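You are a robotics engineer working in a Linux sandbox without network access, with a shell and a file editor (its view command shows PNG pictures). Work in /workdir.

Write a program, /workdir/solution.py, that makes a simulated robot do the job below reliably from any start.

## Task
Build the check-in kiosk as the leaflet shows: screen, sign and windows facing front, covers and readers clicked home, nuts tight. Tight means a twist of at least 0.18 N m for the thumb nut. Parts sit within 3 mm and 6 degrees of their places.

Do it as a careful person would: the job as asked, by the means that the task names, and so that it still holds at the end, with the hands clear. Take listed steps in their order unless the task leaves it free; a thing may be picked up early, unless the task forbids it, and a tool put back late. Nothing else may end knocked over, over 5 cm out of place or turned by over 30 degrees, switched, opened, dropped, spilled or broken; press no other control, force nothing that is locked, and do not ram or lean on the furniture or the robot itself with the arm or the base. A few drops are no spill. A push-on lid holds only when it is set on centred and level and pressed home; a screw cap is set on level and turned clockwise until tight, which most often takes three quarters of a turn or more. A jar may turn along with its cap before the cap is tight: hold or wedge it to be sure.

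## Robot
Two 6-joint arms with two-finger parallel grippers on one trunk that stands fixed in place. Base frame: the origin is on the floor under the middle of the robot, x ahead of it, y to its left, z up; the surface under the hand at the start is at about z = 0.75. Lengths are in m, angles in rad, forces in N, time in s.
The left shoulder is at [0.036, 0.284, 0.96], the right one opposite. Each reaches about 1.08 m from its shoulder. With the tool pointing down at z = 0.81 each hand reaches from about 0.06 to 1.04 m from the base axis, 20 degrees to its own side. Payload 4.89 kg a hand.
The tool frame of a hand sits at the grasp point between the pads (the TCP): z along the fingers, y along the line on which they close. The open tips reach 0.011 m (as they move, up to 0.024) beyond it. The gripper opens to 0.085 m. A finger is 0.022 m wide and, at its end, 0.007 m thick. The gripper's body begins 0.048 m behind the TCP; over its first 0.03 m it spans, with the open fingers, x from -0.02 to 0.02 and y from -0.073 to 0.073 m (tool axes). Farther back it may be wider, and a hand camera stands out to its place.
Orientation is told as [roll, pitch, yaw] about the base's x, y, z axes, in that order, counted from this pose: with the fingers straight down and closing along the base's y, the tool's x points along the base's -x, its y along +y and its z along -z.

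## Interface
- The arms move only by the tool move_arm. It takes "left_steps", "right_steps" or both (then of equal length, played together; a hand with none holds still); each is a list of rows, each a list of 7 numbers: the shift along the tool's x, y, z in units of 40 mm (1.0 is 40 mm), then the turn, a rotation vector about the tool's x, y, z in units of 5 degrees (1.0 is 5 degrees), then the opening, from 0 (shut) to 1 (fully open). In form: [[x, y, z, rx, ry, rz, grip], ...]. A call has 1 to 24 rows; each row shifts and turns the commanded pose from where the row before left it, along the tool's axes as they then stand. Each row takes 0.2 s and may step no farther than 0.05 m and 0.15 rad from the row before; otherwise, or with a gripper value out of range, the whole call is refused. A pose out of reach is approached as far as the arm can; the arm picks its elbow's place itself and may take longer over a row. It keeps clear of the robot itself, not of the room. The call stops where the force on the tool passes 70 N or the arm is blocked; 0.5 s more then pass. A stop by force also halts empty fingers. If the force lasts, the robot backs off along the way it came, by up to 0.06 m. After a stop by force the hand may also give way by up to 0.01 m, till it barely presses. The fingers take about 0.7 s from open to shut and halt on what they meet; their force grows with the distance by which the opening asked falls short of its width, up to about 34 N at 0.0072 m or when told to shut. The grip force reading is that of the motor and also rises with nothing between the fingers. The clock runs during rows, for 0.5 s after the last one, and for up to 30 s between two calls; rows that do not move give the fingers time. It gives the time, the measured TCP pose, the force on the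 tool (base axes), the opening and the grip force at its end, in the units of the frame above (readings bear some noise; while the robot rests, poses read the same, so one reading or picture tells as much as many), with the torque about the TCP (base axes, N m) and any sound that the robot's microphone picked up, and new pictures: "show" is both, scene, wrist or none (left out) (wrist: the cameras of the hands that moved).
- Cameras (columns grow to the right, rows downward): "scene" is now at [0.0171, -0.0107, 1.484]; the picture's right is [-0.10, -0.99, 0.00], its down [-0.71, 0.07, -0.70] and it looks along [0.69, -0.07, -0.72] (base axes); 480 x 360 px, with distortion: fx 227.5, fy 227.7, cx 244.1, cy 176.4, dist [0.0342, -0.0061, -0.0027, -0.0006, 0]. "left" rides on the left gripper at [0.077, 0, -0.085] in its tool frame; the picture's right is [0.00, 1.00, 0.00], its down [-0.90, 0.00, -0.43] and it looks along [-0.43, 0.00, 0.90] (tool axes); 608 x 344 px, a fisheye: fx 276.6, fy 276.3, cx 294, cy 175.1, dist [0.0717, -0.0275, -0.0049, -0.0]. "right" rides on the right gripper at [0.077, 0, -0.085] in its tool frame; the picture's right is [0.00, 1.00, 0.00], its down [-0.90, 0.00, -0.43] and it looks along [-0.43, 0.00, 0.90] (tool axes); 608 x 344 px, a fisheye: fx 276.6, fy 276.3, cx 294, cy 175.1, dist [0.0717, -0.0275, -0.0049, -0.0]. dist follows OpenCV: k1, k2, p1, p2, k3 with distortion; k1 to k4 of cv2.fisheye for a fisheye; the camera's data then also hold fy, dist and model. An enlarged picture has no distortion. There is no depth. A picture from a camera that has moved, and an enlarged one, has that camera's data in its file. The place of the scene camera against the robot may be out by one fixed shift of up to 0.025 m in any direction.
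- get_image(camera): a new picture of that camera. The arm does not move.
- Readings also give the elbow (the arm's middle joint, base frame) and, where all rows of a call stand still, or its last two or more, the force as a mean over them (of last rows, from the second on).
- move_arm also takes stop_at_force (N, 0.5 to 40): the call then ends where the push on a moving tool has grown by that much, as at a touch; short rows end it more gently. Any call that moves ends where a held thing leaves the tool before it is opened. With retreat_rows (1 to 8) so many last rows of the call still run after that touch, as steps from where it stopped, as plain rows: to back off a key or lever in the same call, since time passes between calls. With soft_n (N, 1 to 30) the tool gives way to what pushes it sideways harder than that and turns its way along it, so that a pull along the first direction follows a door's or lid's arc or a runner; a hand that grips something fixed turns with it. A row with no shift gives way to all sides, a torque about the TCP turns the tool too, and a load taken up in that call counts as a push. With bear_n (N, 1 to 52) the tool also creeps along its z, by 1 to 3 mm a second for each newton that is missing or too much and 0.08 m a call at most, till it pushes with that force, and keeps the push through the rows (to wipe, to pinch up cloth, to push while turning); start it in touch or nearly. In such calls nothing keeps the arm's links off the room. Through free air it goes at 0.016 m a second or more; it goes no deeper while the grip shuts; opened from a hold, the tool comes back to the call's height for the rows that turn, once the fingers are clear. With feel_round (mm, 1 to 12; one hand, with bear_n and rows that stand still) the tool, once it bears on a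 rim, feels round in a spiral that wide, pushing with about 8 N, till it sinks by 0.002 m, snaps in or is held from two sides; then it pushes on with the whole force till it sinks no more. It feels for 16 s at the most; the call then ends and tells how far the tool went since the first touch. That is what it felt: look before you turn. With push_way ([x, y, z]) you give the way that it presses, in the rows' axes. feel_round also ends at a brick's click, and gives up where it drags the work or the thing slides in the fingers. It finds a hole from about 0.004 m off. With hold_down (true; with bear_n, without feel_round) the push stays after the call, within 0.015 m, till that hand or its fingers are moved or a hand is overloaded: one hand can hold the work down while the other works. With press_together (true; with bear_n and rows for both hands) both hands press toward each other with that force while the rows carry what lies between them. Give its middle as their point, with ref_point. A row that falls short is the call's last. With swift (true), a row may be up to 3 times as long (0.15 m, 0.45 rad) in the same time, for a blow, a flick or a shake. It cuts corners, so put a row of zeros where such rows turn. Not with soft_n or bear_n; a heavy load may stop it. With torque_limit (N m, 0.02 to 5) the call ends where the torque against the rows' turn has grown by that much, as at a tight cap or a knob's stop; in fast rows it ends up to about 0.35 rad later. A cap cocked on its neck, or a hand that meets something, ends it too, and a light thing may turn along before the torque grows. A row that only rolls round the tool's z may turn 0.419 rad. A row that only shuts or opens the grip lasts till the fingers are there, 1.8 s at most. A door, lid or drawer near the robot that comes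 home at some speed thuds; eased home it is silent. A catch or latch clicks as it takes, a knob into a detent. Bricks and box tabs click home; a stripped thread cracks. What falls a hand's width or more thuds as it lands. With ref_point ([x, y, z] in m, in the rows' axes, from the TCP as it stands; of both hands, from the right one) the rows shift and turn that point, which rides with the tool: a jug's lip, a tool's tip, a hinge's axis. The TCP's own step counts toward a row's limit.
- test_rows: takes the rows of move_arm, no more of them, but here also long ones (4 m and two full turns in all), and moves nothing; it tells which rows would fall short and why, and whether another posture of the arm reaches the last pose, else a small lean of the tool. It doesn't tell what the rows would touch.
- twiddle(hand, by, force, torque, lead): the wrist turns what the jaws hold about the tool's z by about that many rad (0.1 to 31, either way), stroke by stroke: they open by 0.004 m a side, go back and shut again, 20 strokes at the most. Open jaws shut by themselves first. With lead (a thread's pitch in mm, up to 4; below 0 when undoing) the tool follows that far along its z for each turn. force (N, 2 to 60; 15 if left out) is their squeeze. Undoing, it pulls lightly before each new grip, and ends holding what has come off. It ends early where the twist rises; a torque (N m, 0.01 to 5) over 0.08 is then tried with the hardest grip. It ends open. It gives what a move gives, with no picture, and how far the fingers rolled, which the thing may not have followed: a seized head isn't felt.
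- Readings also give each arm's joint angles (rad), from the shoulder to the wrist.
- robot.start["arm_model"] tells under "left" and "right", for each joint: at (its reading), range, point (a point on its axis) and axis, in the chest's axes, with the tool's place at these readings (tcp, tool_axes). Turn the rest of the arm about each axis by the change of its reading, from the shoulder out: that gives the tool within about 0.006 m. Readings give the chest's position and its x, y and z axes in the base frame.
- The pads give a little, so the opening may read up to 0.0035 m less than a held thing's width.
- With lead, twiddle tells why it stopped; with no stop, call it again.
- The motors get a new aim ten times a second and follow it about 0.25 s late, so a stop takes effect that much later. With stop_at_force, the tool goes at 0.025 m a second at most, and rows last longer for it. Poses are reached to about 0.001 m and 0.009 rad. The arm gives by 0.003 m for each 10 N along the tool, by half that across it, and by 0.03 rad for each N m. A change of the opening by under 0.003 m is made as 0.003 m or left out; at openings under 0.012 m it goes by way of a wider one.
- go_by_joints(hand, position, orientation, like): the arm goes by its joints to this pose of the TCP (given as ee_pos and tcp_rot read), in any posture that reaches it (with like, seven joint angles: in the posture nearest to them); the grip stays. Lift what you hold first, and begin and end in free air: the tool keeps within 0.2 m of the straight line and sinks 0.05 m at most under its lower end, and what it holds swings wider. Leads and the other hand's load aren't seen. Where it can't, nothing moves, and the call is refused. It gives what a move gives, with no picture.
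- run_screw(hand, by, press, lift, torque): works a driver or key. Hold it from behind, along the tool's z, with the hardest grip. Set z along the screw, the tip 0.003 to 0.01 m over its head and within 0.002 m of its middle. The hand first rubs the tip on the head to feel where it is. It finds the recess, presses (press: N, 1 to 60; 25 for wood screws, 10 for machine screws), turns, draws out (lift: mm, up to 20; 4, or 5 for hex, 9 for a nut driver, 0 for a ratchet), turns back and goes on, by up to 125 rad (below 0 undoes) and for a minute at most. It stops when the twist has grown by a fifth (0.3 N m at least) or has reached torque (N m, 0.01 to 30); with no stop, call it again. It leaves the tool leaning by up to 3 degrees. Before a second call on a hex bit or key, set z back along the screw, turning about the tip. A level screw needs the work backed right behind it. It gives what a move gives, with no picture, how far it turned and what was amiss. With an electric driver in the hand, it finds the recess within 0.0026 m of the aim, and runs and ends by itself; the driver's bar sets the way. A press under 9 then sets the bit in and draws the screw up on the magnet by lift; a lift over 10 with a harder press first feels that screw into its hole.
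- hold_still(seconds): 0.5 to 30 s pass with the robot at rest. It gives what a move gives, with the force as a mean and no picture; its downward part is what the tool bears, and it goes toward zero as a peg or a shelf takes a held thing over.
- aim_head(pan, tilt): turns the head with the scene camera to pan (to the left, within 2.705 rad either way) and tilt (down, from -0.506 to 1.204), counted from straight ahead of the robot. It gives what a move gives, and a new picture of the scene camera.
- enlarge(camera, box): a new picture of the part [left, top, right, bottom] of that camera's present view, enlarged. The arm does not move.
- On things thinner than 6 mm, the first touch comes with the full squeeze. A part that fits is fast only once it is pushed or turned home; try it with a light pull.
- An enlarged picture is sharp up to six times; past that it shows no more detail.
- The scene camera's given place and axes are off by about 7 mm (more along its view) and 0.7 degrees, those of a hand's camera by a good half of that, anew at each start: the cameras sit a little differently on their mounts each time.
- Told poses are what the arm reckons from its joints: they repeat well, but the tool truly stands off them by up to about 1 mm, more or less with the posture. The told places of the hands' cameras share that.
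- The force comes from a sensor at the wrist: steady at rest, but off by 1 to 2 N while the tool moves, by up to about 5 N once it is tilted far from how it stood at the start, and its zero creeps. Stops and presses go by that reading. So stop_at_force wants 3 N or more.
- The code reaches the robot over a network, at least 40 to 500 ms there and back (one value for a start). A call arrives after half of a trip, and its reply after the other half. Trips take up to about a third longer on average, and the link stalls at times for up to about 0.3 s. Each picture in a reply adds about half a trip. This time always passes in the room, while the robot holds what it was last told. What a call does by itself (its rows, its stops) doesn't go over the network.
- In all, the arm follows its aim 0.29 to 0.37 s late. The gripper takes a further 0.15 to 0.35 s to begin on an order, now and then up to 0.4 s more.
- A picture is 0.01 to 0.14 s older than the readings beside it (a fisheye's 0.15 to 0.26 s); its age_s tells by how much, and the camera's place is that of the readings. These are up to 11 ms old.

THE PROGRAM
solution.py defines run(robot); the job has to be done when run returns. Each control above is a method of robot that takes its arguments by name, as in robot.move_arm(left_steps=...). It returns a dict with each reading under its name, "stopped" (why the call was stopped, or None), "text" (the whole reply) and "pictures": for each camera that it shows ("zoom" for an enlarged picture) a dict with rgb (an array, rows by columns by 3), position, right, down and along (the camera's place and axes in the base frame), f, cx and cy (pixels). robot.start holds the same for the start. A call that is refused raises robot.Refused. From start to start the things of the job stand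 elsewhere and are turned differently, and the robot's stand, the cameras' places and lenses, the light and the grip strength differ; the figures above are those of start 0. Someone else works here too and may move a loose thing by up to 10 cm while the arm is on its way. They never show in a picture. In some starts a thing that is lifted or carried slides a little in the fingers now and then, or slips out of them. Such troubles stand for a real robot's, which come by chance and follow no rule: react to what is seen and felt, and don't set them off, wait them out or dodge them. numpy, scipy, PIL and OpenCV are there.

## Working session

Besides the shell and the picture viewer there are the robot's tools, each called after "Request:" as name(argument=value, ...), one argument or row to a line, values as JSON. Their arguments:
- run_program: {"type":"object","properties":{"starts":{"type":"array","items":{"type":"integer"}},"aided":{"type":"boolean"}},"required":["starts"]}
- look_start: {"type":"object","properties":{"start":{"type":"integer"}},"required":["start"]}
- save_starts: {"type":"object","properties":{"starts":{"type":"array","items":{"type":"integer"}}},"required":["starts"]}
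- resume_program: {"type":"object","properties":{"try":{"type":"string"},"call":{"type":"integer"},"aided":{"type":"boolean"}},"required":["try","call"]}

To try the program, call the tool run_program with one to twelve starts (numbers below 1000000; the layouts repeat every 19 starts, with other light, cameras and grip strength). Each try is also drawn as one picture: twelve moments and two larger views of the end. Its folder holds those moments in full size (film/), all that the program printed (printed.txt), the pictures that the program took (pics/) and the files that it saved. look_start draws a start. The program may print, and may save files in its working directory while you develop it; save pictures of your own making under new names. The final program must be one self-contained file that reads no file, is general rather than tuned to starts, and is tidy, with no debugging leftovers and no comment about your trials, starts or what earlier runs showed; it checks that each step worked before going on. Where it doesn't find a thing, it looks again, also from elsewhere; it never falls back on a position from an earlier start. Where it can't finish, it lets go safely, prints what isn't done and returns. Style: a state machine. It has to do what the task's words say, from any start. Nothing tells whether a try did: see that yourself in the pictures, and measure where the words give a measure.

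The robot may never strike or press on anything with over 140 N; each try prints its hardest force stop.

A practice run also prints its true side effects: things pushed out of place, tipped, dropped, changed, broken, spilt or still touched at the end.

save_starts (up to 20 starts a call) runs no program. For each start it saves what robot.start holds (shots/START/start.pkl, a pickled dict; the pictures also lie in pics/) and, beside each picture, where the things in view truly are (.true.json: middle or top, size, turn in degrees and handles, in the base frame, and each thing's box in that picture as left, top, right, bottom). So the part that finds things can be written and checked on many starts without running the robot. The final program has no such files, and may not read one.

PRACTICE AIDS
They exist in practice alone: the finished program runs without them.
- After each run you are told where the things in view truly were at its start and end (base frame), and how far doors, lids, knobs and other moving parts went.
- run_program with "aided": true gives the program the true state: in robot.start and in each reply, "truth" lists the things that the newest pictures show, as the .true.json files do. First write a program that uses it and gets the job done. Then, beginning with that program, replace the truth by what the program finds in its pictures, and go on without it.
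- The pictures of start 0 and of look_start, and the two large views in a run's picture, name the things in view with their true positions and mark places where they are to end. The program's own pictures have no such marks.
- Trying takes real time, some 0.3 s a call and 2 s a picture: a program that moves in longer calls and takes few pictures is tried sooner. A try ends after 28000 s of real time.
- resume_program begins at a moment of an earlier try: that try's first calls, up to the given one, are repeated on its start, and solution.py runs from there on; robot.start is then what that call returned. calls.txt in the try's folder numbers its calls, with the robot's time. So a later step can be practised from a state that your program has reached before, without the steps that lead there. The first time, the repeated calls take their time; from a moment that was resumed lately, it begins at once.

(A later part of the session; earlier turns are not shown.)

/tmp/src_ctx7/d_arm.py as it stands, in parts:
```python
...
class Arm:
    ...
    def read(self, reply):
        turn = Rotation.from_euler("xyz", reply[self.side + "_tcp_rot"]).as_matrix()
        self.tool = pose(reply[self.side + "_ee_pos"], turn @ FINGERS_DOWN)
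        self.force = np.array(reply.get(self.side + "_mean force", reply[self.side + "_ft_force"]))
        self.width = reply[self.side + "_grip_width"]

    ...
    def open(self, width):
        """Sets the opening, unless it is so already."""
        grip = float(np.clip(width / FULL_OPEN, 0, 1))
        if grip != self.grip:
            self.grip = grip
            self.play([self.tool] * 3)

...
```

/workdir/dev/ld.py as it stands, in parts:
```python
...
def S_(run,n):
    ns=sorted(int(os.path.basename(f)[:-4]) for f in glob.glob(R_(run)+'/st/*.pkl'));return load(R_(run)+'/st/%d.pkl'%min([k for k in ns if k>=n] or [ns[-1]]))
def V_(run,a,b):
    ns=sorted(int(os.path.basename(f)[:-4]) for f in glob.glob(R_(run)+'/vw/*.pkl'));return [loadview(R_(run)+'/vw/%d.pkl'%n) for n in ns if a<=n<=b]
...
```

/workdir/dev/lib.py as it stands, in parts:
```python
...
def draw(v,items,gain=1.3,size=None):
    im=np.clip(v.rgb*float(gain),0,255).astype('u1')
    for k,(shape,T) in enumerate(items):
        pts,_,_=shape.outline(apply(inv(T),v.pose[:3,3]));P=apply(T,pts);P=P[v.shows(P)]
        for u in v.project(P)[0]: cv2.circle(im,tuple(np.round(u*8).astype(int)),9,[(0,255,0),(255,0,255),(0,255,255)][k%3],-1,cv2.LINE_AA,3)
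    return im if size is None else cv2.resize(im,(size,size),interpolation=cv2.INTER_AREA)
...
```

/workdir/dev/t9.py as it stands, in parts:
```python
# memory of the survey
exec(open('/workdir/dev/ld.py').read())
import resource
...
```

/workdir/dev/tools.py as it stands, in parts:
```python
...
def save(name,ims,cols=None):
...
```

```bash
cd /workdir; echo == 62; awk '/==== printer cover/{f=1} f' runs/050_start62/log.txt | cut -c1-170; echo == 64; awk '/==== blue reader/{f=1} f' runs/050_start64/log.txt | cut -c1-170
```

```text
== 62
753 NEXT ==== printer cover t=1954 real=2014 cpu=569
753 LOOK [-0.1  0.1 -0.7] [ 0.3  0.1 -0. ]
760 PLAN right cost 0.5 w 51 tilt 7 7 final True
760 APPROACH [ 0.1 -0.1  0. ] [-0. -0.  0.]
763 GRASP 
766 LIFT 
    #770 move  h=nan F=[ 0.9 -0.5 -0.2] M=[0.05 0.11 0.03] w=71.3  thud
    DROPPED at [ 0.612 -0.04   1.045]
767 CARRY 
771 SEARCH found [ 0.602 -0.057  0.825] up [ 0.065 -0.004  0.998]
785 LOOK [  5.7  19.1 -13.4] [43. -1.  0.]
790 PLAN 
790 PUSH 
790 SEARCH 
821 SEARCH found [ 0.602 -0.056  0.824] up [ 0.019 -0.027  0.999]
886 LOOK [  5.4  18.5 -12.8] [40.3 -2.3 -0.7]
890 PLAN 
890 PUSH 
890 SEARCH 
955 SEARCH 
955 GIVE_UP 
955 FINISH 
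== 64
748 NEXT ==== blue reader t=2162 real=1853 cpu=406
748 LOOK [-0.9 -0.2 -0.4] [-0.9 -1.3 -1.8]
755 PLAN right cost 0.5 w 44 tilt 7 7 final True
755 APPROACH [0.1 0.  0. ] [-0. -0. -0.]
758 GRASP 
761 LIFT 
    #764 move  h=nan F=[-0.1  0.8 -1.4] M=[-0.09 -0.03 -0.04] w=64.8  thud
    DROPPED at [ 0.636 -0.33   0.909]
762 CARRY 
765 LOOK 
770 SEARCH found [ 0.718 -0.202  0.764] up [-0.042  0.998 -0.049]
788 LOOK [-0.   0.7 -2.1] [-2.3 -2.9 -0.5]
792 PLAN 
    #793 move  h=nan F=[-0.3 -0.4  0.2] M=[ 0.02 -0.03 -0.01] w=0.0  
    #794 move  h=nan F=[0.  0.4 0.1] M=[-0.02 -0.02 -0.01] w=0.0  
    #795 move stop_at_force=4 h=nan F=[ 0.2  0.5 -0.4] M=[-0.06  0.06  0.  ] w=0.0  
    #796 move stop_at_force=7 h=nan F=[-0.2 -0.1 -0.2] M=[ 0.08 -0.03 -0.01] w=0.0  
    #797 move  h=nan F=[ 0.3  0.2 -0.4] M=[-0.01  0.04 -0.01] w=0.0  
    #798 move  h=nan F=[-0.1  0.1 -0.4] M=[ 0.02  0.   -0.03] w=0.0  
792 PUSH 
798 LOOK [-19.2  -1.8   0.2] [ 0.   0.  10.8]
804 PLAN 
    #805 move  h=nan F=[0.3 0.3 0.5] M=[-0.07  0.01  0.01] w=0.0  
    #806 move  h=nan F=[ 0.5  0.2 -0.4] M=[-0.03  0.05 -0.01] w=0.0  
    #807 move stop_at_force=4 h=nan F=[-0.1 -0.3  0.5] M=[ 0.04 -0.01  0.  ] w=0.0  
    #808 move stop_at_force=7 h=nan F=[-0.2  0.2 -0.4] M=[-0.01 -0.03 -0.01] w=0.0  
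    #809 move  h=nan F=[ 0.1 -0.2 -0.2] M=[0.05 0.02 0.  ] w=0.0  
    #810 move  h=nan F=[-0.2  0.  -0.3] M=[ 0.02 -0.02 -0.02] w=0.0  
804 PUSH 
810 LOOK [-6.2  0.8  0.4] [-0.  -0.   3.5]
816 PLAN 
816 PUSH 
816 SEARCH found [ 0.736 -0.229  0.762] up [-0.042  0.999 -0.033]
848 LOOK [-0.6  0.4 -0.8] [-0.7 -3.  -2. ]
854 PLAN 
854 PUSH 
854 SEARCH found [ 0.737 -0.228  0.762] up [-0.036  0.999 -0.03 ]
919 LOOK [-0.5 -0.2 -0.3] [-0.6 -2.6 -0.4]
926 PLAN 
    #927 move  h=nan F=[ 0.3  0.1 -0.7] M=[-0.04  0.02 -0.02] w=0.0  
    #928 move  h=nan F=[-0.2  0.4 -0.4] M=[-0.06  0.01 -0.01] w=0.0  
    #929 move  h=nan F=[ 0.2  0.1 -0.2] M=[-0.02  0.06 -0.01] w=0.0  
    #930 move stop_at_force=4 h=nan F=[-0.3  0.1 -0.4] M=[-0.03 -0.03  0.  ] w=0.0  
    #931 move stop_at_force=7 h=nan F=[-0.4 -0.2 -0.3] M=[ 0.02 -0.05 -0.02] w=0.0  
    #932 move  h=nan F=[-0.1  0.1  0.3] M=[ 0.    0.01 -0.01] w=0.0  
    #933 move  h=nan F=[-0.2  0.1 -0.6] M=[ 0.01 -0.03 -0.03] w=0.0  
926 PUSH 
933 LOOK [-2.8 -4.1  0.3] [ 0.  -0.   1.7]
940 PLAN 
    #941 move  h=nan F=[ 0.2 -0.  -1.1] M=[-0.02  0.04 -0.02] w=0.0  
    #942 move  h=nan F=[-0.3  0.7 -0.7] M=[-0.09 -0.03 -0.02] w=0.0  
    #943 move  h=nan F=[-0.1 -0.1 -0.3] M=[ 0.   -0.01  0.  ] w=0.0  
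    #944 move stop_at_force=4 h=nan F=[-0.1 -0.2 -0.4] M=[ 0.02 -0.01  0.  ] w=0.0  
    #945 move stop_at_force=7 h=nan F=[-0.3 -0.2 -0.3] M=[ 0.04 -0.05 -0.01] w=0.0  
    #946 move  h=nan F=[-0.2  0.1 -0.2] M=[-0.01  0.    0.  ] w=0.0  
    #947 move  h=nan F=[-0.1  0.1 -0.8] M=[-0.03  0.02 -0.01] w=0.0  
940 PUSH 
947 LOOK [-1.5 -1.2  0.6] [ 0.   0.  -1.1]
954 PLAN 
    #955 move  h=nan F=[ 0.8 -0.3 -1.3] M=[-0.03  0.14 -0.06] w=0.0  
    #956 move  h=nan F=[-0.7  0.   0. ] M=[-0.02 -0.08 -0.01] w=0.0  
    #957 move  h=nan F=[-0.7  0.1  0.1] M=[-0.06 -0.06 -0.01] w=0.0  
    #958 move stop_at_force=4 h=nan F=[-0.3 -0.3 -1.1] M=[ 0.02 -0.05 -0.01] w=0.0  
    #959 move stop_at_force=7 h=nan F=[ 0.1 -0.6 -0.5] M=[ 0.1   0.01 -0.01] w=0.0  
    #960 move  h=nan F=[ 0.   0.1 -0.9] M=[-0.02  0.02 -0.01] w=0.0  
    #961 move  h=nan F=[-0.2 -0.  -0.4] M=[-0.01  0.01 -0.02] w=0.0  
954 PUSH 
961 LOOK [ 0.2 -0.5 -0.2] [ 0.  -0.  -0.3]
968 PLAN 
968 PUSH 
968 SEARCH found [ 0.743 -0.213  0.763] up [-0.026  0.999 -0.021]
1033 LOOK [-0.3  0.2 -0.6] [-0.4 -1.8 -1.5]
1040 PLAN 
1040 PUSH 
1040 SEARCH 
1040 GIVE_UP 
1040 FINISH 
```

```bash
cd /workdir; awk '/==== orange reader/{f=1} /==== blue/{f=0} f' runs/050_start60/log.txt | cut -c1-170
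```

```text
573 NEXT ==== orange reader t=1537 real=1532 cpu=332
573 LOOK [ 0.5 -0.8  0.2] [-0.9 -0.4 -0.7]
578 PLAN right cost 0.3 w 30 tilt 0 0 final False
578 APPROACH [-0.2  0.3  0.1] [ 0.  -0.   0.7]
581 GRASP 
584 LIFT 
585 CARRY 
    follow 0.47>0.81/103 [-3.2 -0.2  2.8] [0.1 0.  0.2] kiosk 0.00/0
    #590 move stop_at_force=3 h=-2.2 F=[-0.1  0.1  0.5] M=[-0.01 -0.09  0.01] w=30.0 17 (right hand): TOUCH's line, as far along as the tool got 
587 LAY_DOWN 
592 LOOK [2.2 1.6 1.7] [-0.2 -0.   0.4]
599 PLAN right cost 2.8 w 30 tilt 45 45 final False
599 APPROACH [ 0.1 -0.   0.2] [-0. -0.  0.]
602 GRASP 
605 LIFT 
606 CARRY 
    follow 0.44>0.81/40 [ 6.3 -0.  11.7] [ 0.  28.8 -0. ] kiosk 0.00/0
607 LAY_DOWN 
612 LOOK [ -8.7  -1.1 -18.2] [   0.3   -0.2 -177.2]
625 PLAN right cost 1.4 w 30 tilt 22 22 final True
625 APPROACH [ 0. -0. -0.] [-0.  -0.  -0.2]
628 GRASP 
631 LIFT 
632 CARRY 
    follow 0.49>0.59/49 0.11>0.36/105 [ 7.8 -0.2  4. ] [-0.  -6.9 -0. ] kiosk 0.66/380 0.72/286
    follow 0.54>0.65/51 0.27>0.38/113 [2.7 0.  1.4] [0.  3.6 0. ] kiosk 0.55/47 0.71/283
    follow 0.66>0.65/51 0.29>0.35/114 [ 0.8 -0.   0.1] [0.1 1.8 0.1] kiosk 0.56/51 0.72/292
634 ALIGN  base [-1.4  0.4  0.6] [-0.1 -0.   0. ]
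    #646 move  h=7.1 F=[0.  0.2 1.1] M=[ 0.04  0.12 -0.01] w=30.0  
645 ENTER 
    #647 move stop_at_force=8 h=1.7 F=[-0.3  0.4  1. ] M=[-0.02  0.03 -0.02] w=30.0  
    #648 move bear_n=34 h=-14.2 F=[-3.2 -2.  18.6] M=[-0.24 -0.12 -0.09] w=30.0  
    #649 move bear_n=48 h=-21.0 F=[-7.8 -5.7 42.4] M=[-0.15 -0.21 -0.08] w=30.0  
646 PRESS 
649 BACK_OUT 
    follow 0.41>0.61/52 0.33>0.61/80 [ 2.9  0.  -5.1] [ 0.1  5.  -0. ] kiosk 0.68/463 0.77/230
    follow 0.64>0.66/51 0.56>0.64/78 [ 0.4 -0.1 -0.5] [ 0.1 -0.  -0.1] kiosk 0.67/48 0.76/238
651 ALIGN  base [ 0.4 -0.2 -0.2] [-0.1 -0.1 -0.2]
    #660 move  h=7.5 F=[-0.3  0.8  0.8] M=[-0.09  0.02 -0.05] w=30.0  
659 ENTER 
    #661 move stop_at_force=8 h=1.4 F=[-0.3  0.4  0.3] M=[-0.03  0.   -0.01] w=30.0  
    #662 move bear_n=34 h=-15.2 F=[-3.7 -2.6 18.5] M=[-0.08 -0.19 -0.08] w=30.0  
    #663 move bear_n=48 h=-23.1 F=[-7.3 -6.5 41.6] M=[-0.26 -0.42 -0.13] w=30.0  
660 PRESS 
663 BACK_OUT 
    follow 0.25>0.50/50 0.14>0.31/109 [ -0.   -0.  -11.6] [-0.   0.3  0. ] kiosk 0.69/432 0.76/271
    follow 0.57>0.62/52 0.28>0.40/106 [2.1 0.1 0.6] [ 0.   3.8 -0. ] kiosk 0.68/51 0.74/254
    follow 0.60>0.62/52 0.40>0.42/90 [-0.1 -0.   0.4] [-0.   0.1  0. ] kiosk 0.68/59 0.75/255
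665 ALIGN  base [-0.1  0.3  0.4] [-0.1 -0.   0.1]
    #677 move  h=6.9 F=[-1.   0.8  0.4] M=[-0.05 -0.13 -0.04] w=30.0  
676 ENTER 
    #678 move stop_at_force=8 h=2.7 F=[-0.7  0.6  0.6] M=[-0.05 -0.02 -0.03] w=30.0  
    #679 move bear_n=34 h=-13.0 F=[-5.3 -0.7 19.3] M=[-0.2  -0.05 -0.1 ] w=30.0  
    #680 move bear_n=48 h=-17.8 F=[-9.1 -3.2 43.4] M=[-0.14 -0.11 -0.05] w=30.0  
677 PRESS 
680 BACK_OUT 
682 CARRY 
    follow 0.27>0.46/58 [ 9.   0.2 18.4] [  0.  -18.1   0. ] kiosk 0.00/0
    #688 move stop_at_force=3 h=3.2 F=[-0.3  0.4  0.5] M=[-0.05 -0.07  0.  ] w=30.0 10 (right hand): TOUCH's line, as far along as the tool got 
685 LAY_DOWN 
690 LOOK 
695 SEARCH found [ 0.619 -0.325  0.774] up [-0.021  1.    -0.008]
711 LOOK [ 0.9 -0.7 -0.1] [-1.2  0.6  1.2]
715 PLAN right cost 2.8 w 30 tilt 45 45 final False
715 APPROACH [0.2 0.2 0.1] [-0.  -0.  -0.8]
718 GRASP 
721 LIFT 
722 CARRY 
    follow 0.43>0.79/45 [-0.6  0.  -0.5] [0.  0.4 0. ] kiosk 0.00/0
    #726 move stop_at_force=3 h=0.2 F=[-0.5  0.7  0.1] M=[-0.06  0.    0.04] w=30.0 14 (right hand): TOUCH's line, as far along as the tool got 
723 LAY_DOWN 
728 LOOK [-1.   0.5  0.5] [-0.2 -0.  -0.5]
735 PLAN right cost 0.4 w 30 tilt 7 7 final True
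735 APPROACH [ 0.1 -0.1  0.4] [-0.  -0.  -0.4]
738 GRASP 
741 LIFT 
742 CARRY 
    follow 0.71>0.79/92 0.45>0.67/131 [-1.5 -0.2  1.2] [ 0.  -0.8  0. ] kiosk 0.69/467 0.68/314
    follow 0.79>0.85/79 0.61>0.60/130 [ 0.3  0.  -0.2] [-0.  -0.4 -0. ] kiosk 0.70/125 0.68/291
743 ALIGN  base [ 1.2 -1.  -0. ] [ 0.   0.  -0.2]
    #752 move  h=7.6 F=[1.5 0.8 1.7] M=[ 0.   -0.2  -0.01] w=30.0  
751 ENTER 
    #753 move stop_at_force=8 h=1.8 F=[-0.1  0.3  1.7] M=[-0.02 -0.1   0.  ] w=30.0  
    #754 move bear_n=34 h=0.4 F=[-7.2 -3.6 26.6] M=[-0.14 -0.11  0.01] w=30.0  snap
752 PRESS 
754 RELEASE 
    in_place True [ 0.2 -0.1 -0.3] [ 0.  -0.4  0. ]
756 CHECK  base [-0.3  0.5  0.3] [-0.   0.   0.3]
```

```bash
cd /workdir; python - <<'E'
exec(open('/workdir/dev/ld.py').read())
ims=[]
for run,ns in (('050_start60',[(612,626),(634,646)]),):
    for a,b in ns:
        for v in V_(run,a,b):
            n=int(os.path.basename(v.file)[:-4]);job,st=S_(run,n);items=[(job.thing.kind.shape,job.arm.tool@job.held if job.held is not None else job.thing.pose)]
            im=draw(v,[],1.5,330);cv2.putText(im,str(n),(5,15),0,.5,(255,255,0));ims.append(im)
save('a',ims,5)
E
```

```text
(no output)
```

View /workdir/v/a.png

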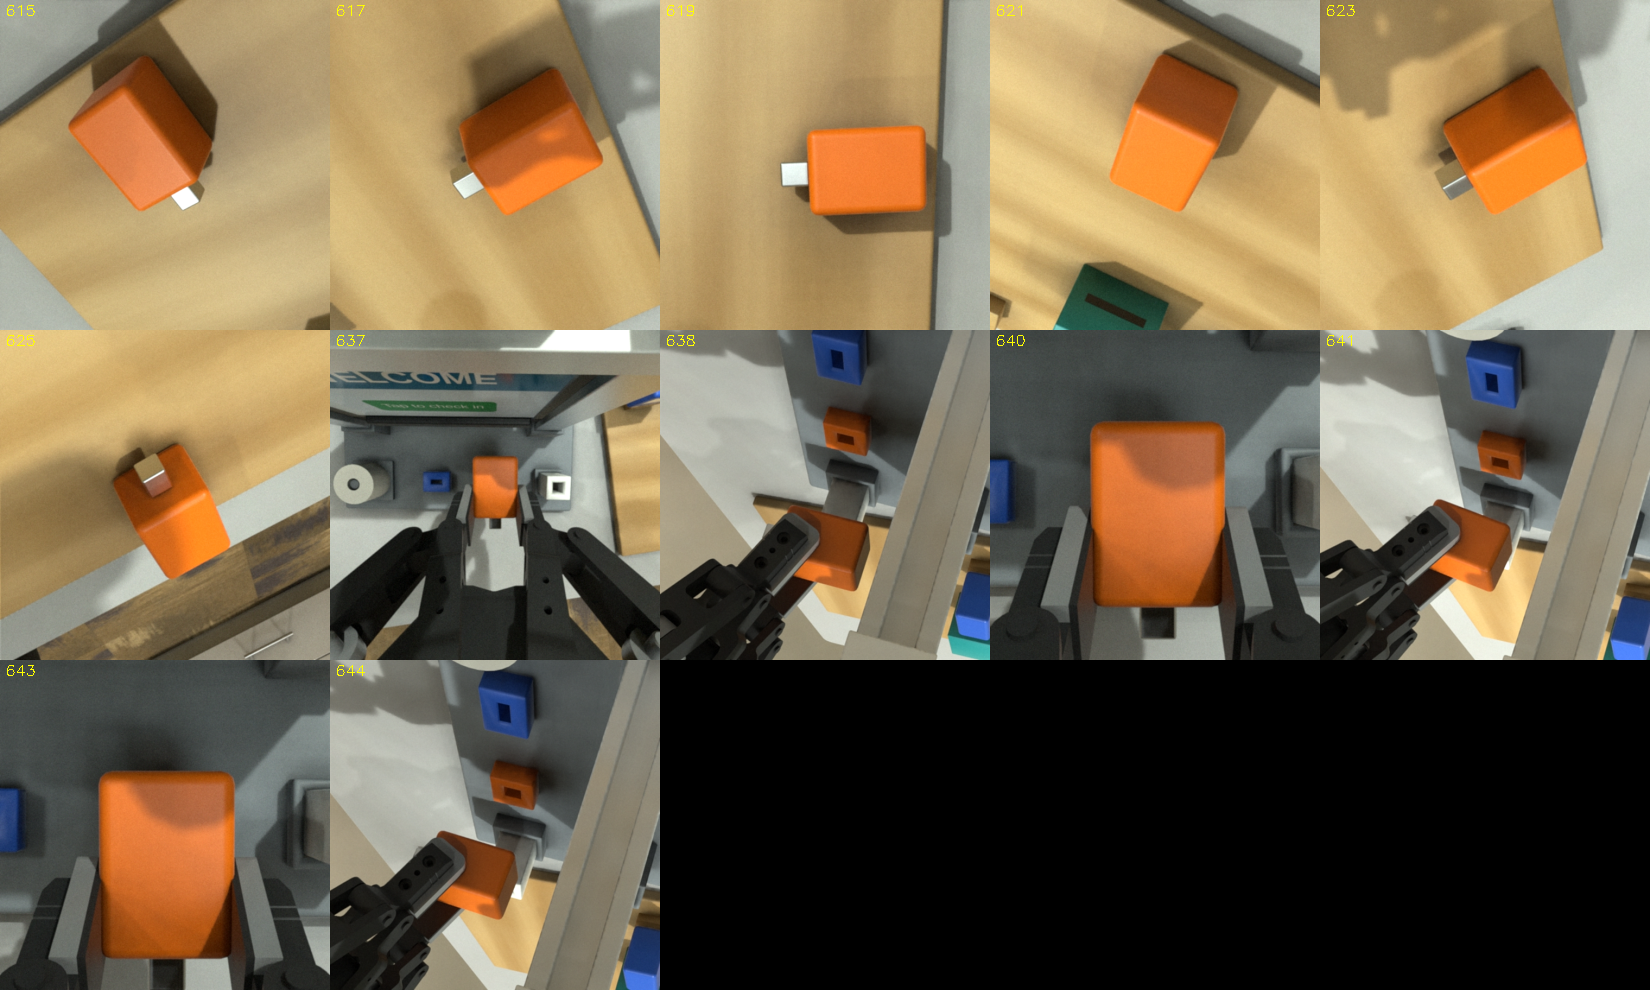

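```bash
cd /workdir; python - <<'E'
exec(open('/workdir/dev/ld.py').read())
ims=[]
for run,ns in (('050_start62',[(786,790)]),('050_start64',[(789,792),(811,816),(1034,1040)])):
    for a,b in ns:
        for v in V_(run,a,b)[:3]:
            n=int(os.path.basename(v.file)[:-4]);job,st=S_(run,n);items=[(job.thing.kind.shape,job.thing.pose)]
            im=draw(v,items,1.5,330);cv2.putText(im,str(n),(5,15),0,.5,(255,255,0));ims.append(im)
save('a',ims,5)
E
```

```text
(no output)
```

View /workdir/v/a.png

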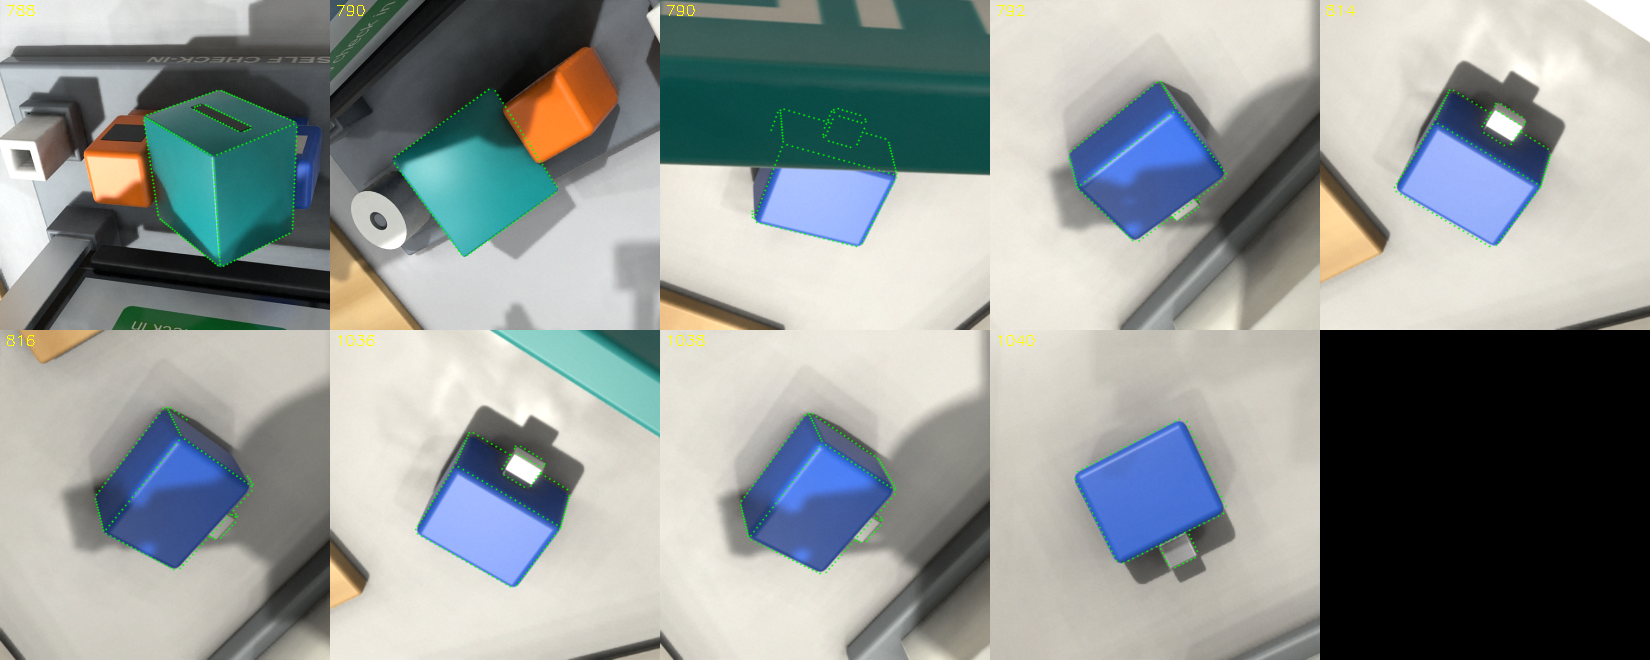

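```bash
cd /workdir; cat src/f_plan.py
```

```text
# ---------------------------------------------------------------- planning grasps and moves

STEEPEST = np.radians(62)
RISE = 0.045
MARGIN = 0.025
BACK_OFF = 0.06
MAKESHIFT = 1.5
RUN_UP = 0.004
LOW_THINGS = TABLE + 0.075
WAYS_OUT = [0.008 * unit(way) for way in itertools.product((0, -1, 1), (0, -1, 1), (1, 0)) if any(way)]


def way_up(tool):
    """The direction nearest to straight up in which a thing slides out from between the pads."""
    return unit(Z - tool[2, 1] * tool[:3, 1])


@functools.cache
def grasps(kind):
    """Tool poses in the part's own frame, with the width between the pads and how poor the hold is."""
    pad = np.mgrid[-10:11:2, 0:1, -36:0:2].reshape(3, -1).T * MM
    solids, seen, found = kind.shape.solids, set(), []
    for (along, height, axis, width, makeshift), sign in itertools.product(kind.grips, (1, -1)):
        y, width, centre = sign * axis, width * MM, np.array([along, 0, height]) * MM
        palm, holds = hand_boxes(width + 6 * MM), []
        for degrees in np.arange(0, 360, 15 if along else 7.5):
            z = rot(y * np.radians(degrees)) @ (Y if axis[2] else -Z)
            axes = np.c_[np.cross(y, z), y, z]
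            twins = {tuple(np.round(S @ pose(centre, axes), 3).ravel() + 0) for S in kind.same}
            if twins & seen:
                continue
            seen |= twins
            for aside, bite in itertools.product((0, -5, 5, -10, 10, -16, 16), (13, 9, 5, 2, -1, -4)):
                tips = pose(centre + axes @ (aside * MM, 0, bite * MM), axes)
                touching = min(kind.holds(apply(tips, pad + side * (width / 2 - 1.5 * MM))).sum() for side in (Y, -Y))
                tool = tips @ pose(-tip_reach(width) * Z)
                if touching > 12 and palm.at(tool).clearance(solids, 0.01) > 2 * MM:
                    holds.append((touching, tool, width, 25 / touching + 0.03 * abs(aside) + MAKESHIFT * makeshift))
        enough = min(28, 0.35 * max((hold[0] for hold in holds), default=0))
        found += [hold[1:] for hold in holds if hold[0] >= enough]
    return tuple(np.array(column) for column in zip(*found))


class Stop:
    """One end of a move: a pose of the part, and what it costs each hand to hold it there.

    The hand comes and goes along the way up; it needs that much rise, opens by that much, and keeps above the floor.
    """

    def __init__(self, kind, T, obstacles, rise=RISE, opening=0.012, steepest=STEEPEST, poorest=np.inf, floor=TABLE):
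        self.kind, self.pose, self.rise, self.opening = kind, T, rise, opening
        self.obstacles = obstacles
        tools, self.widths, self.poorness = grasps(kind)
        self.tools = T @ kind.same[:, None] @ tools
        tilt = np.arccos(np.clip(-self.tools[..., 2, 2], -1, 1))
        level = np.abs(self.tools[..., 2, 1]) < 0.72
        x, y, z, height = np.moveaxis(self.tools[..., 2, :], -1, 0)
        tips = height + z * tip_reach(self.widths + opening) - 0.011 * np.abs(x) - self.widths / 2 * np.abs(y)
        usable = (tilt <= steepest) & level & (self.poorness < poorest) & (tips > floor + 0.5 * MM)
        self.tilt_cost = np.where(usable, 0.8 * tilt + tilt ** 2, np.inf)
        self.least = self.tilt_cost.min(0)
        self.known = {}

    def rule_out(self, fumbles):
        """Drops the tool poses that are much like two of those that have failed."""
        y, z, place = (self.tools[..., :3, k] for k in (1, 2, 3))
        failures = sum((np.abs(y @ T[:3, 1]) > 0.9) & (z @ T[:3, 2] > 0.95) & (norm(place - T[:3, 3], axis=2) < 0.02)
                       for T in fumbles)
        self.tilt_cost = np.where(failures > 1, np.inf, self.tilt_cost)
        self.least = self.tilt_cost.min(0)

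    def hold(self, arm, n):
        """The cost of holding the part here with grasp n, and the tool's pose for it."""
        if (arm, n) not in self.known:
            options = []
            for s in np.flatnonzero(np.isfinite(self.tilt_cost[:, n])):
                tool = self.tools[s, n]
                ends = [arm.joints(T) for T in (tool, shifted(tool, way_up(tool) * self.rise))]
                if all(joints and abs(joints["roll"]) < ROLL_LIMIT for joints in ends):
                    strain = 8 * max(max(joints["stretch"] for joints in ends) - 0.77, 0)
                    options.append((self.tilt_cost[s, n] + strain + 0.02 * ends[0]["roll"] ** 2, s))
            best = (np.inf, None)
            for cost, s in sorted(options):
                if cost < best[0]:
                    cost += self._crowding(arm, self.tools[s, n], self.widths[n])
                    best = min(best, (cost, self.tools[s, n]), key=lambda entry: entry[0])
            self.known[arm, n] = best
        return self.known[arm, n]

    def choices(self, arm):
        """The best hold of each sort, as its cost, its grasp and the tool's pose in the part's frame."""
        best = {}
        for n in np.argsort(self.poorness + self.least)[:np.isfinite(self.least).sum()]:
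            tool = grasps(self.kind)[0][n]
            sort = (*np.round(2 * tool[:3, 1:3].ravel()), round(tool[0, 3] / 0.012))
            if sort not in best:
                cost, tool = self.hold(arm, n)
                if tool is not None:
                    best[sort] = cost + self.poorness[n], n, inv(self.pose) @ tool
        return list(best.values())

    def easiest(self, arms):
        """Works out what each grasp truly costs at the least; gives that of the best one."""
        for n in np.flatnonzero(np.isfinite(self.least)):
            self.least[n] = min(self.hold(arm, n)[0] for arm in arms)
        return (self.least + self.poorness).min()

    def _crowding(self, arm, tool, width):
        hand = hand_boxes(width + self.opening)
        tips = np.arange(len(hand)) < 8
        room = 0.01
        for height in np.arange(0, self.rise, 0.012):
            boxes = hand.at(shifted(tool, way_up(tool) * height))
            room = min(room, boxes[~tips].clearance(self.obstacles, 0.01),
                       boxes[tips].clearance(self.obstacles, 0.01) + 3 * MM)
            if room < 4 * MM:
                return np.inf
        if arm.link_boxes(tool).clearance(self.obstacles + arm.other.body(arm.other.parked)) < 0.01:
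            return np.inf
        return 0.8 * (1 - room / 0.01) ** 2 / 0.36


class Move:
    """One hand's carrying of a part from one stop to another; in a sequel the other hand takes it on."""

    def __init__(self, cost, arm, n, start, end, sequel=None):
        self.cost, self.arm, self.n, self.start, self.end, self.sequel = cost, arm, n, start, end, sequel
        self.width = start.widths[n]
        self.pick, self.put = start.hold(arm, n)[1], end.hold(arm, n)[1]


def best_move(start, end, arms, patience=1500):
    poorness = start.poorness
    bounds = poorness + start.least + end.least
    best = None
    for n in np.argsort(bounds)[:patience]:
        for arm, reluctance in zip(arms, (0, 0.25)):
            limit = best.cost - 0.02 if best else np.inf
            if bounds[n] >= limit:
                return best
            if bounds[n] + reluctance >= limit:
                continue
            cost = poorness[n] + reluctance + end.hold(arm, n)[0]
            if cost + start.least[n] < limit and cost + start.hold(arm, n)[0] < limit:
                best = Move(cost + start.hold(arm, n)[0], arm, n, start, end)
    return best


def backed_off(tool, by=BACK_OFF):
    return tool @ pose(-by * Z)


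def share(shape, tools, widths):
    """Whether two hands can hold a part together like this, and each let go of it and draw back."""
    if not 0.8 < angle(tools[0][:3, 2], tools[1][:3, 2]) < 2.7:
        return False
    for (own, width), (other, its_width) in itertools.permutations(zip(tools, widths)):
        hand, holding = hand_boxes(width + 0.016), hand_boxes(its_width).at(other)
        for by in np.linspace(0, BACK_OFF, 5):
            leaving = hand.at(backed_off(own, by))
            if leaving.clearance(holding, 0.01) < 7 * MM or leaving.clearance(shape.solids, 0.01) < 3 * MM:
                return False
    return True


def meeting(shape, arms, tools, obstacles, base):
    """The cost and the part's pose where two hands that share it like this come together most easily."""
    down, across = unit(tools[0][:3, 2] + tools[1][:3, 2]), unit(tools[0][:3, 2] - tools[1][:3, 2])
    inward = Y * arms[0].mirror[1]
    level = np.c_[np.cross(-Z, inward), inward, -Z] @ np.c_[np.cross(down, across), across, down].T
    options = []
    for x, y, z, yaw, lean, tip in itertools.product((-0.06, -0.12), (0, -0.19, 0.19), (0.14, 0.22, 0.3),
                                                     (0, -0.6, 0.6), (0, -0.4), (0, -0.35, 0.35)):
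        axes = rot(Z * yaw) @ rot(Y * lean) @ rot(X * tip) @ level
        cost = (abs(yaw) + abs(lean) + abs(tip)) / 3 + 2 * (z - x - 0.2)
        options.append((cost, pose(base[:3, 3] + (x, y, z) - axes @ shape.mid, axes)))
    for cost, T in sorted(options, key=lambda option: option[0]):
        ends = [(arm, T @ tool) for arm, tool in zip(arms, tools)]
        if all(arm.reaches(at, -0.2) and arm.reaches(backed_off(at), -0.2) for arm, at in ends):
            bodies = [arm.body(at, FULL_OPEN) for arm, at in ends]
            room = [(bodies[0] + bodies[1] + shape.solids.at(T)).clearance(obstacles, 0.05)]
            room += [arm.link_boxes(at).clearance(body, 0.05) for (arm, at), body in zip(ends, bodies[::-1])]
            if min(room) > 0.04:
                return cost, T
    return np.inf, None


def best_handover(start, end, arms, base):
    """Two moves that meet in the air, where one hand takes the part from the other."""
    kind, pairs, best = start.kind, [], None
    for giver, reluctance in zip(arms, (0, 0.25)):
        for (cost, n, give), (more, m, take) in itertools.product(start.choices(giver), end.choices(giver.other)):
            pairs += [(cost + 2 * more + reluctance, giver, n, m, (give, S @ take)) for S in kind.same]
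    for cost, giver, n, m, tools in sorted(pairs, key=lambda pair: pair[0]):
        if best and cost > best.cost - 0.4:
            break
        if share(kind.shape, tools, start.widths[[n, m]]):
            more, T = meeting(kind.shape, (giver, giver.other), tools, start.obstacles, base)
            if cost + more < (best.cost if best else np.inf):
                air = Stop(kind, T, start.obstacles, rise=0)
                air.known = {(giver, n): (0, T @ tools[0]), (giver.other, m): (0, T @ tools[1])}
                best = Move(cost + more, giver, n, start, air, Move(0, giver.other, m, air, end))
    return best


def free_spots(bench, thing):
    """Places on the boards with room round them, the roomiest and nearest first."""
    standing = bench.obstacles(thing).above(TABLE + BOARD + 4 * MM)
    grid = np.mgrid[-75:76:15, -105:106:15, 20:21].reshape(3, -1).T * MM
    spots = []
    for board in bench.boards:
        points = apply(board.pose, grid)
        room = np.minimum(-standing.depth(points).max(1), 0.11)
        merit = room - 0.05 * norm(points - thing.middle, axis=1)
        for _ in range(2):
            k = merit.argmax()
            spots.append((merit[k], (*points[k, :2], 0)))
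            merit[norm(points - points[k], axis=1) < 0.06] = -1
    return [spot for _, spot in sorted(spots, reverse=True)]


def layovers(bench, thing, rests):
    """For each free spot, the stops at which the part rests there on one of these sides."""
    kind, others = thing.kind, bench.obstacles(thing)
    for spot in free_spots(bench, thing):
        poses = [shifted(turned(Z, yaw) @ kind.resting(R, TABLE + BOARD), spot)
                 for R in rests for yaw in range(0, 360, 45)]
        yield [Stop(kind, T, others, floor=TABLE + BOARD) for T in poses
               if kind.shape.solids.at(shifted(T, 0.01 * Z)).clearance(others) > 0.008]


def seat(bench, thing, place, shift=0 * Z):
    """The stop at which a part is fitted, with the kiosk where it is or so far from there."""
    base = shifted(bench.base, shift)
    others = bench.obstacles(thing, kiosk=False) + bench.kiosk.solids.at(base)
    return Stop(thing.kind, base @ place.pose, others, place.depth + 0.025, 0.007,
                0.02 if thing.kind is NUT else STEEPEST, MAKESHIFT)


def plan_move(bench, thing, goal, arms):
    """The next move toward the goal, and whether it is the last: straight there, or to where it is gripped anew."""
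    kind, others = thing.kind, bench.obstacles(thing)
    half_in = norm((thing.middle - apply(goal.pose, kind.shape.mid))[:2]) < 0.01
    start = Stop(kind, thing.pose, others, max(RISE, goal.rise * half_in), 0.007 if half_in else 0.012)
    start.rule_out(thing.fumbles)
    direct = best_move(start, goal, arms, 500)
    if not direct and goal.easiest(arms) + start.easiest(arms) == np.inf:
        return None, False
    if direct := direct or best_move(start, goal, arms):
        return direct, True
    for stops in layovers(bench, thing, [R for R in kind.rests() if kind.steady(R)]):
        firsts = [move for stop in stops if (move := best_move(start, stop, arms, 150))]
        lasts = {stop: move for stop in stops if (move := best_move(stop, goal, arms, 150))}
        routes = [(move.cost + lasts[move.end].cost, move) for move in firsts if move.end in lasts]
        if not routes:
            routes = [(move.cost + between.cost + last.cost, move) for move in firsts for last in lasts.values()
                      if (between := best_move(move.end, last.start, arms, 30))]
        if routes:
            return min(routes, key=lambda route: route[0])[1], False
    return best_handover(start, goal, arms, bench.base), False


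def plan_aside(bench, thing, move):
    """A move with the same hold that takes the part back, or if it came through the air, to a free spot."""
    stops = [move.start] if move.start.rise else itertools.chain(*layovers(bench, thing, [np.eye(3)]))
    stop = next((stop for stop in stops if stop.hold(move.arm, move.n)[1] is not None), move.end)
    return Move(0, move.arm, move.n, move.start, stop)


def free_shifts(bench, thing):
    """Shifts of a part over the table that at most graze other things."""
    boxes = thing.boxes
    standing = bench.obstacles(thing).above(boxes.corners()[:, 2].min() + 3 * MM)
    tightest = min(boxes.clearance(standing), 2 * MM) - MM
    length = unit(thing.pose[:3, thing.kind.shape.size.argmax()] * (1, 1, 0) + MM * X)
    for way in (rot(Z * k * np.pi / 8) @ length for k in range(16)):
        if tightest < -6 * MM or any(way @ jam > 0.9 for jam in thing.jams):
            continue
        for far in np.arange(0.01, 0.15, 0.01):
            safe = bench.inland(thing.middle + way * far) > min(bench.inland(thing.middle), 0.01)
            if not safe or boxes.at(pose(way * far)).clearance(standing) < tightest - 0.03 * far:
                break
            yield way * far


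def pushes(bench, thing):
    """Shifts of a hemmed-in part or of a neighbour, those first that make most room for a grip on it."""
    flat = Stop(thing.kind, levelled(thing.kind.shape, thing.pose), Boxes(), steepest=0.6)
    holds = np.argwhere(np.isfinite(flat.tilt_cost))
    hands = [hand_boxes(flat.widths[n] + 0.016).at(flat.tools[s, n]) for s, n in holds[::len(holds) // 60 + 1]]

    def freedom(mover, shift):
        before, mover.pose = mover.pose, shifted(mover.pose, shift)
        others, mover.pose = bench.obstacles(thing), before
        return sum(hand.at(pose(shift * (mover is thing))).clearance(others, 0.01) > 4 * MM for hand in hands)

    now, found = freedom(thing, 0 * Z), []
    for mover in [thing] + bench.neighbours(thing):
        for shift in free_shifts(bench, mover):
            gain = freedom(mover, shift) - now
            found += [(np.sqrt(gain / len(hands)) - 2 * norm(shift), mover, shift)] if gain > 0 else []
    return [entry[1:] for entry in sorted(found, key=lambda entry: -entry[0])]


def fingers_behind(boxes, points, shift, arms, others, riders=Boxes()):
    """A hand, and its pose with the shut fingers just behind the boxes, to push them through one of these points.

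    The riders move along with the boxes.
    """
    hand, way = hand_boxes(0), unit(shift)
    stroke = [(by, others + riders) for by in np.linspace(RISE * Z, 0 * Z, 3)]
    stroke += [(by, others) for by in np.linspace(0 * Z, shift + RUN_UP * way, 8)]
    leans = [0 * Z] + [axis * lean for lean in (0.4, -0.4, 0.7, -0.7) for axis in (np.cross(Z, way), way)]
    for lean, point, turn in itertools.product(leans, points, QUARTER_TURNS):
        axes = rot(lean) @ np.c_[way, np.cross(way, Z), -Z] @ turn
        first = pose(point, axes) @ pose(-tip_reach(0) * Z)
        while (room := hand.at(first).clearance(boxes)) < RUN_UP:
            first = shifted(first, way * min(room - RUN_UP, -MM))
        for arm in arms:
            poses = ((shifted(first, by), obstacles) for by, obstacles in stroke)
            if all(arm.reaches(T, -0.1) and arm.body(T, 0).clearance(obstacles) > MM for T, obstacles in poses):
                return arm, first
    return None


def plan_push(bench, thing, arms):
    """The part to push, its shift, the hand for it and where that hand begins."""
    for mover, shift in pushes(bench, thing)[:80]:
        heights = mover.boxes.corners()[:, 2]
        points = [(*mover.middle[:2], z) + aside * MM * np.cross(Z, unit(shift)) for aside in (0, 3, -3)
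                  for z in (heights.min() + 2.5 * MM, mover.middle[2] - 4 * MM, heights.max() - 7 * MM)]
        if found := fingers_behind(mover.boxes, points, shift, arms, bench.obstacles(mover)):
            return mover, shift, *found
    return None


def plan_drag(bench, thing, place, arms):
    """A short shift of the kiosk that brings a place within reach, the hand for it and where that hand begins."""
    kiosk, plate, others = bench.kiosk.solids.at(bench.base), BASE.body.at(bench.base), bench.obstacles(kiosk=False)
    options = []
    for turn, far in itertools.product(QUARTER_TURNS, (0.025, 0.04)):
        shift = bench.base[:3, :3] @ turn @ X * far
        if kiosk.at(pose(shift)).clearance(others.above(TABLE + MM)) > 2 * MM:
            cost = seat(bench, thing, place, shift).easiest(arms)
            options += [(cost, shift)] * bool(cost < np.inf)
    for _, shift in sorted(options, key=lambda option: option[0]):
        if found := fingers_behind(plate, plate.mid + [0 * Z, 2 * MM * Z], shift, arms, others, kiosk):
            return shift, *found
    return None


def plan_path(arm, goal, obstacles, load):
    """Corners of a free way from where the hand is to the goal: out of the crowd, across, and in."""
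    hand = hand_boxes(arm.width) + load
    obstacles += arm.other.body()

    def room(T):
        return (hand.at(T) + arm.link_boxes(T)).clearance(obstacles) if arm.reaches(T, 0.05) else -1

    def way_out(T, toward):
        corners, last = [T], None
        for _ in range(25):
            if room(T) > MARGIN and hand.at(T).corners()[:, 2].min() > LOW_THINGS:
                break
            way = max(WAYS_OUT, key=lambda way: room(shifted(T, way)) + way @ (0.25 * Z + 0.1 * toward))
            T = shifted(T, way)
            corners, last = corners[:len(corners) - (way is last)] + [T], way
        return corners

    def raised(T, height, least):
        T = shifted(T, Z * (height - T[2, 3]))
        toward = unit((arm.shoulder - T[:3, 3]) * (1, 1, 0))
        for pull in np.arange(least, 0.25, 0.01):
            if arm.reaches(shifted(T, toward * pull)):
                break
        return shifted(T, toward * pull)

    inward = unit((arm.shoulder - arm.tool[:3, 3]) * (1, 1, 0))
    eased = (shifted(arm.tool, inward * pull) @ turned(Z, roll) for pull in (0, 0.01, 0.03) for roll in (0, 8, -8))
    first = next((T for T in eased if arm.reaches(T, 0.05)), arm.tool)
    ahead = unit((goal[:3, 3] - first[:3, 3]) * (1, 1, 0)) * bool(len(load))
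    out, back = way_out(first, ahead), way_out(goal, -ahead)[::-1]
    start, end = out[-1], back[0]
    heights = np.arange(max(start[2, 3], end[2, 3]), 1.24, 0.025)
    routes = [[]] + [[raised(start, height, 0), raised(end, height, 0)] for height in heights]
    routes += [[raised(start, height, 0), raised(start, height, pull), raised(end, height, pull),
                raised(end, height, 0)] for pull in (0.06, 0.14) for height in heights]
    for margin, route in itertools.product((0.8 * MARGIN, 0.3 * MARGIN), routes):
        legs = (arm.line(A, B, 0.015) for A, B in zip([start] + route, route + [end]))
        if all(room(T) > margin for leg in legs for T in leg):
            return out[np.allclose(first, arm.tool):] + route + back
    return None


def viewpoints(arm, target, sides, obstacles):
    """Free tool poses whose camera sees the target from these sides, in their order."""
    hand, now = hand_boxes(FULL_OPEN), arm.joints(arm.tool)
    ray = CAMERA[:3, :3] @ (0, -np.sin(0.2), np.cos(0.2))
    obstacles += arm.other.body()
    for side, distance in itertools.product(sides, (0.23, 0.3, 0.37)):
        eye, options = target + side * distance, []
        for yaw in np.radians(np.arange(0, 360, 30)):
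            axes = rot(Z * yaw) @ FINGERS_DOWN
            axes = rot(swing(axes @ ray, -side)) @ axes
            T = pose(eye - axes @ CAMERA[:3, 3], axes)
            if arm.reaches(T, -0.1):
                roll = arm.joints(T)["roll"] - (now["roll"] if now else 0)
                options.append((angle(axes[:, 2], -Z) + 0.15 * abs(roll), T))
        for cost, T in sorted(options, key=lambda option: option[0]):
            if cost < 1.3 and (hand.at(T) + arm.link_boxes(T)).clearance(obstacles, 0.04) > 0.03:
                yield T
                break


def open_sides(arm, target, radius, side, obstacles):
    """Directions from the target that nothing screens: that side first, then ever nearer to overhead."""
    easiest = unit(unit((arm.shoulder - target) * (1, 1, 0)) * 0.4 + Z)
    screens = obstacles[obstacles.depth(target[None])[0] < -radius / 4]
    sides = (unit(unit(side) * (1 - blend) + easiest * blend) for blend in (0, 0.25, 0.5, 0.75))
    return [side for side in sides if not screens.hide(target[None], target + 0.25 * side).any()] + [easiest]


def telling_sides(shape, T, tool, screens):
    """Directions from a held part, those first from which a second camera tells best how it has slid."""
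    middle, (x, y, z) = apply(T, shape.mid), tool[:3, :3].T

    def knowledge(eye):
        points, along, _ = shape.outline(apply(inv(T), eye))
        points, along = apply(T, points), along @ T[:3, :3].T
        way = unit(np.cross(along, points - eye))
        J = np.c_[way @ x, way @ z, np.cross(points - middle, way) @ y * 2 / norm(shape.size)]
        J = J[~screens.hide(points, eye).any(1)]
        return J.T @ J

    own = knowledge(apply(tool, CAMERA[:3, 3]))
    sides = [unit(rot(Z * k * np.pi / 8) @ X + rise * Z) for k in range(16) for rise in (0.45, 0.8, 1.3)]
    return sorted(sides, key=lambda side: -np.linalg.eigvalsh(0.3 * own + knowledge(middle + 0.27 * side))[0])
```

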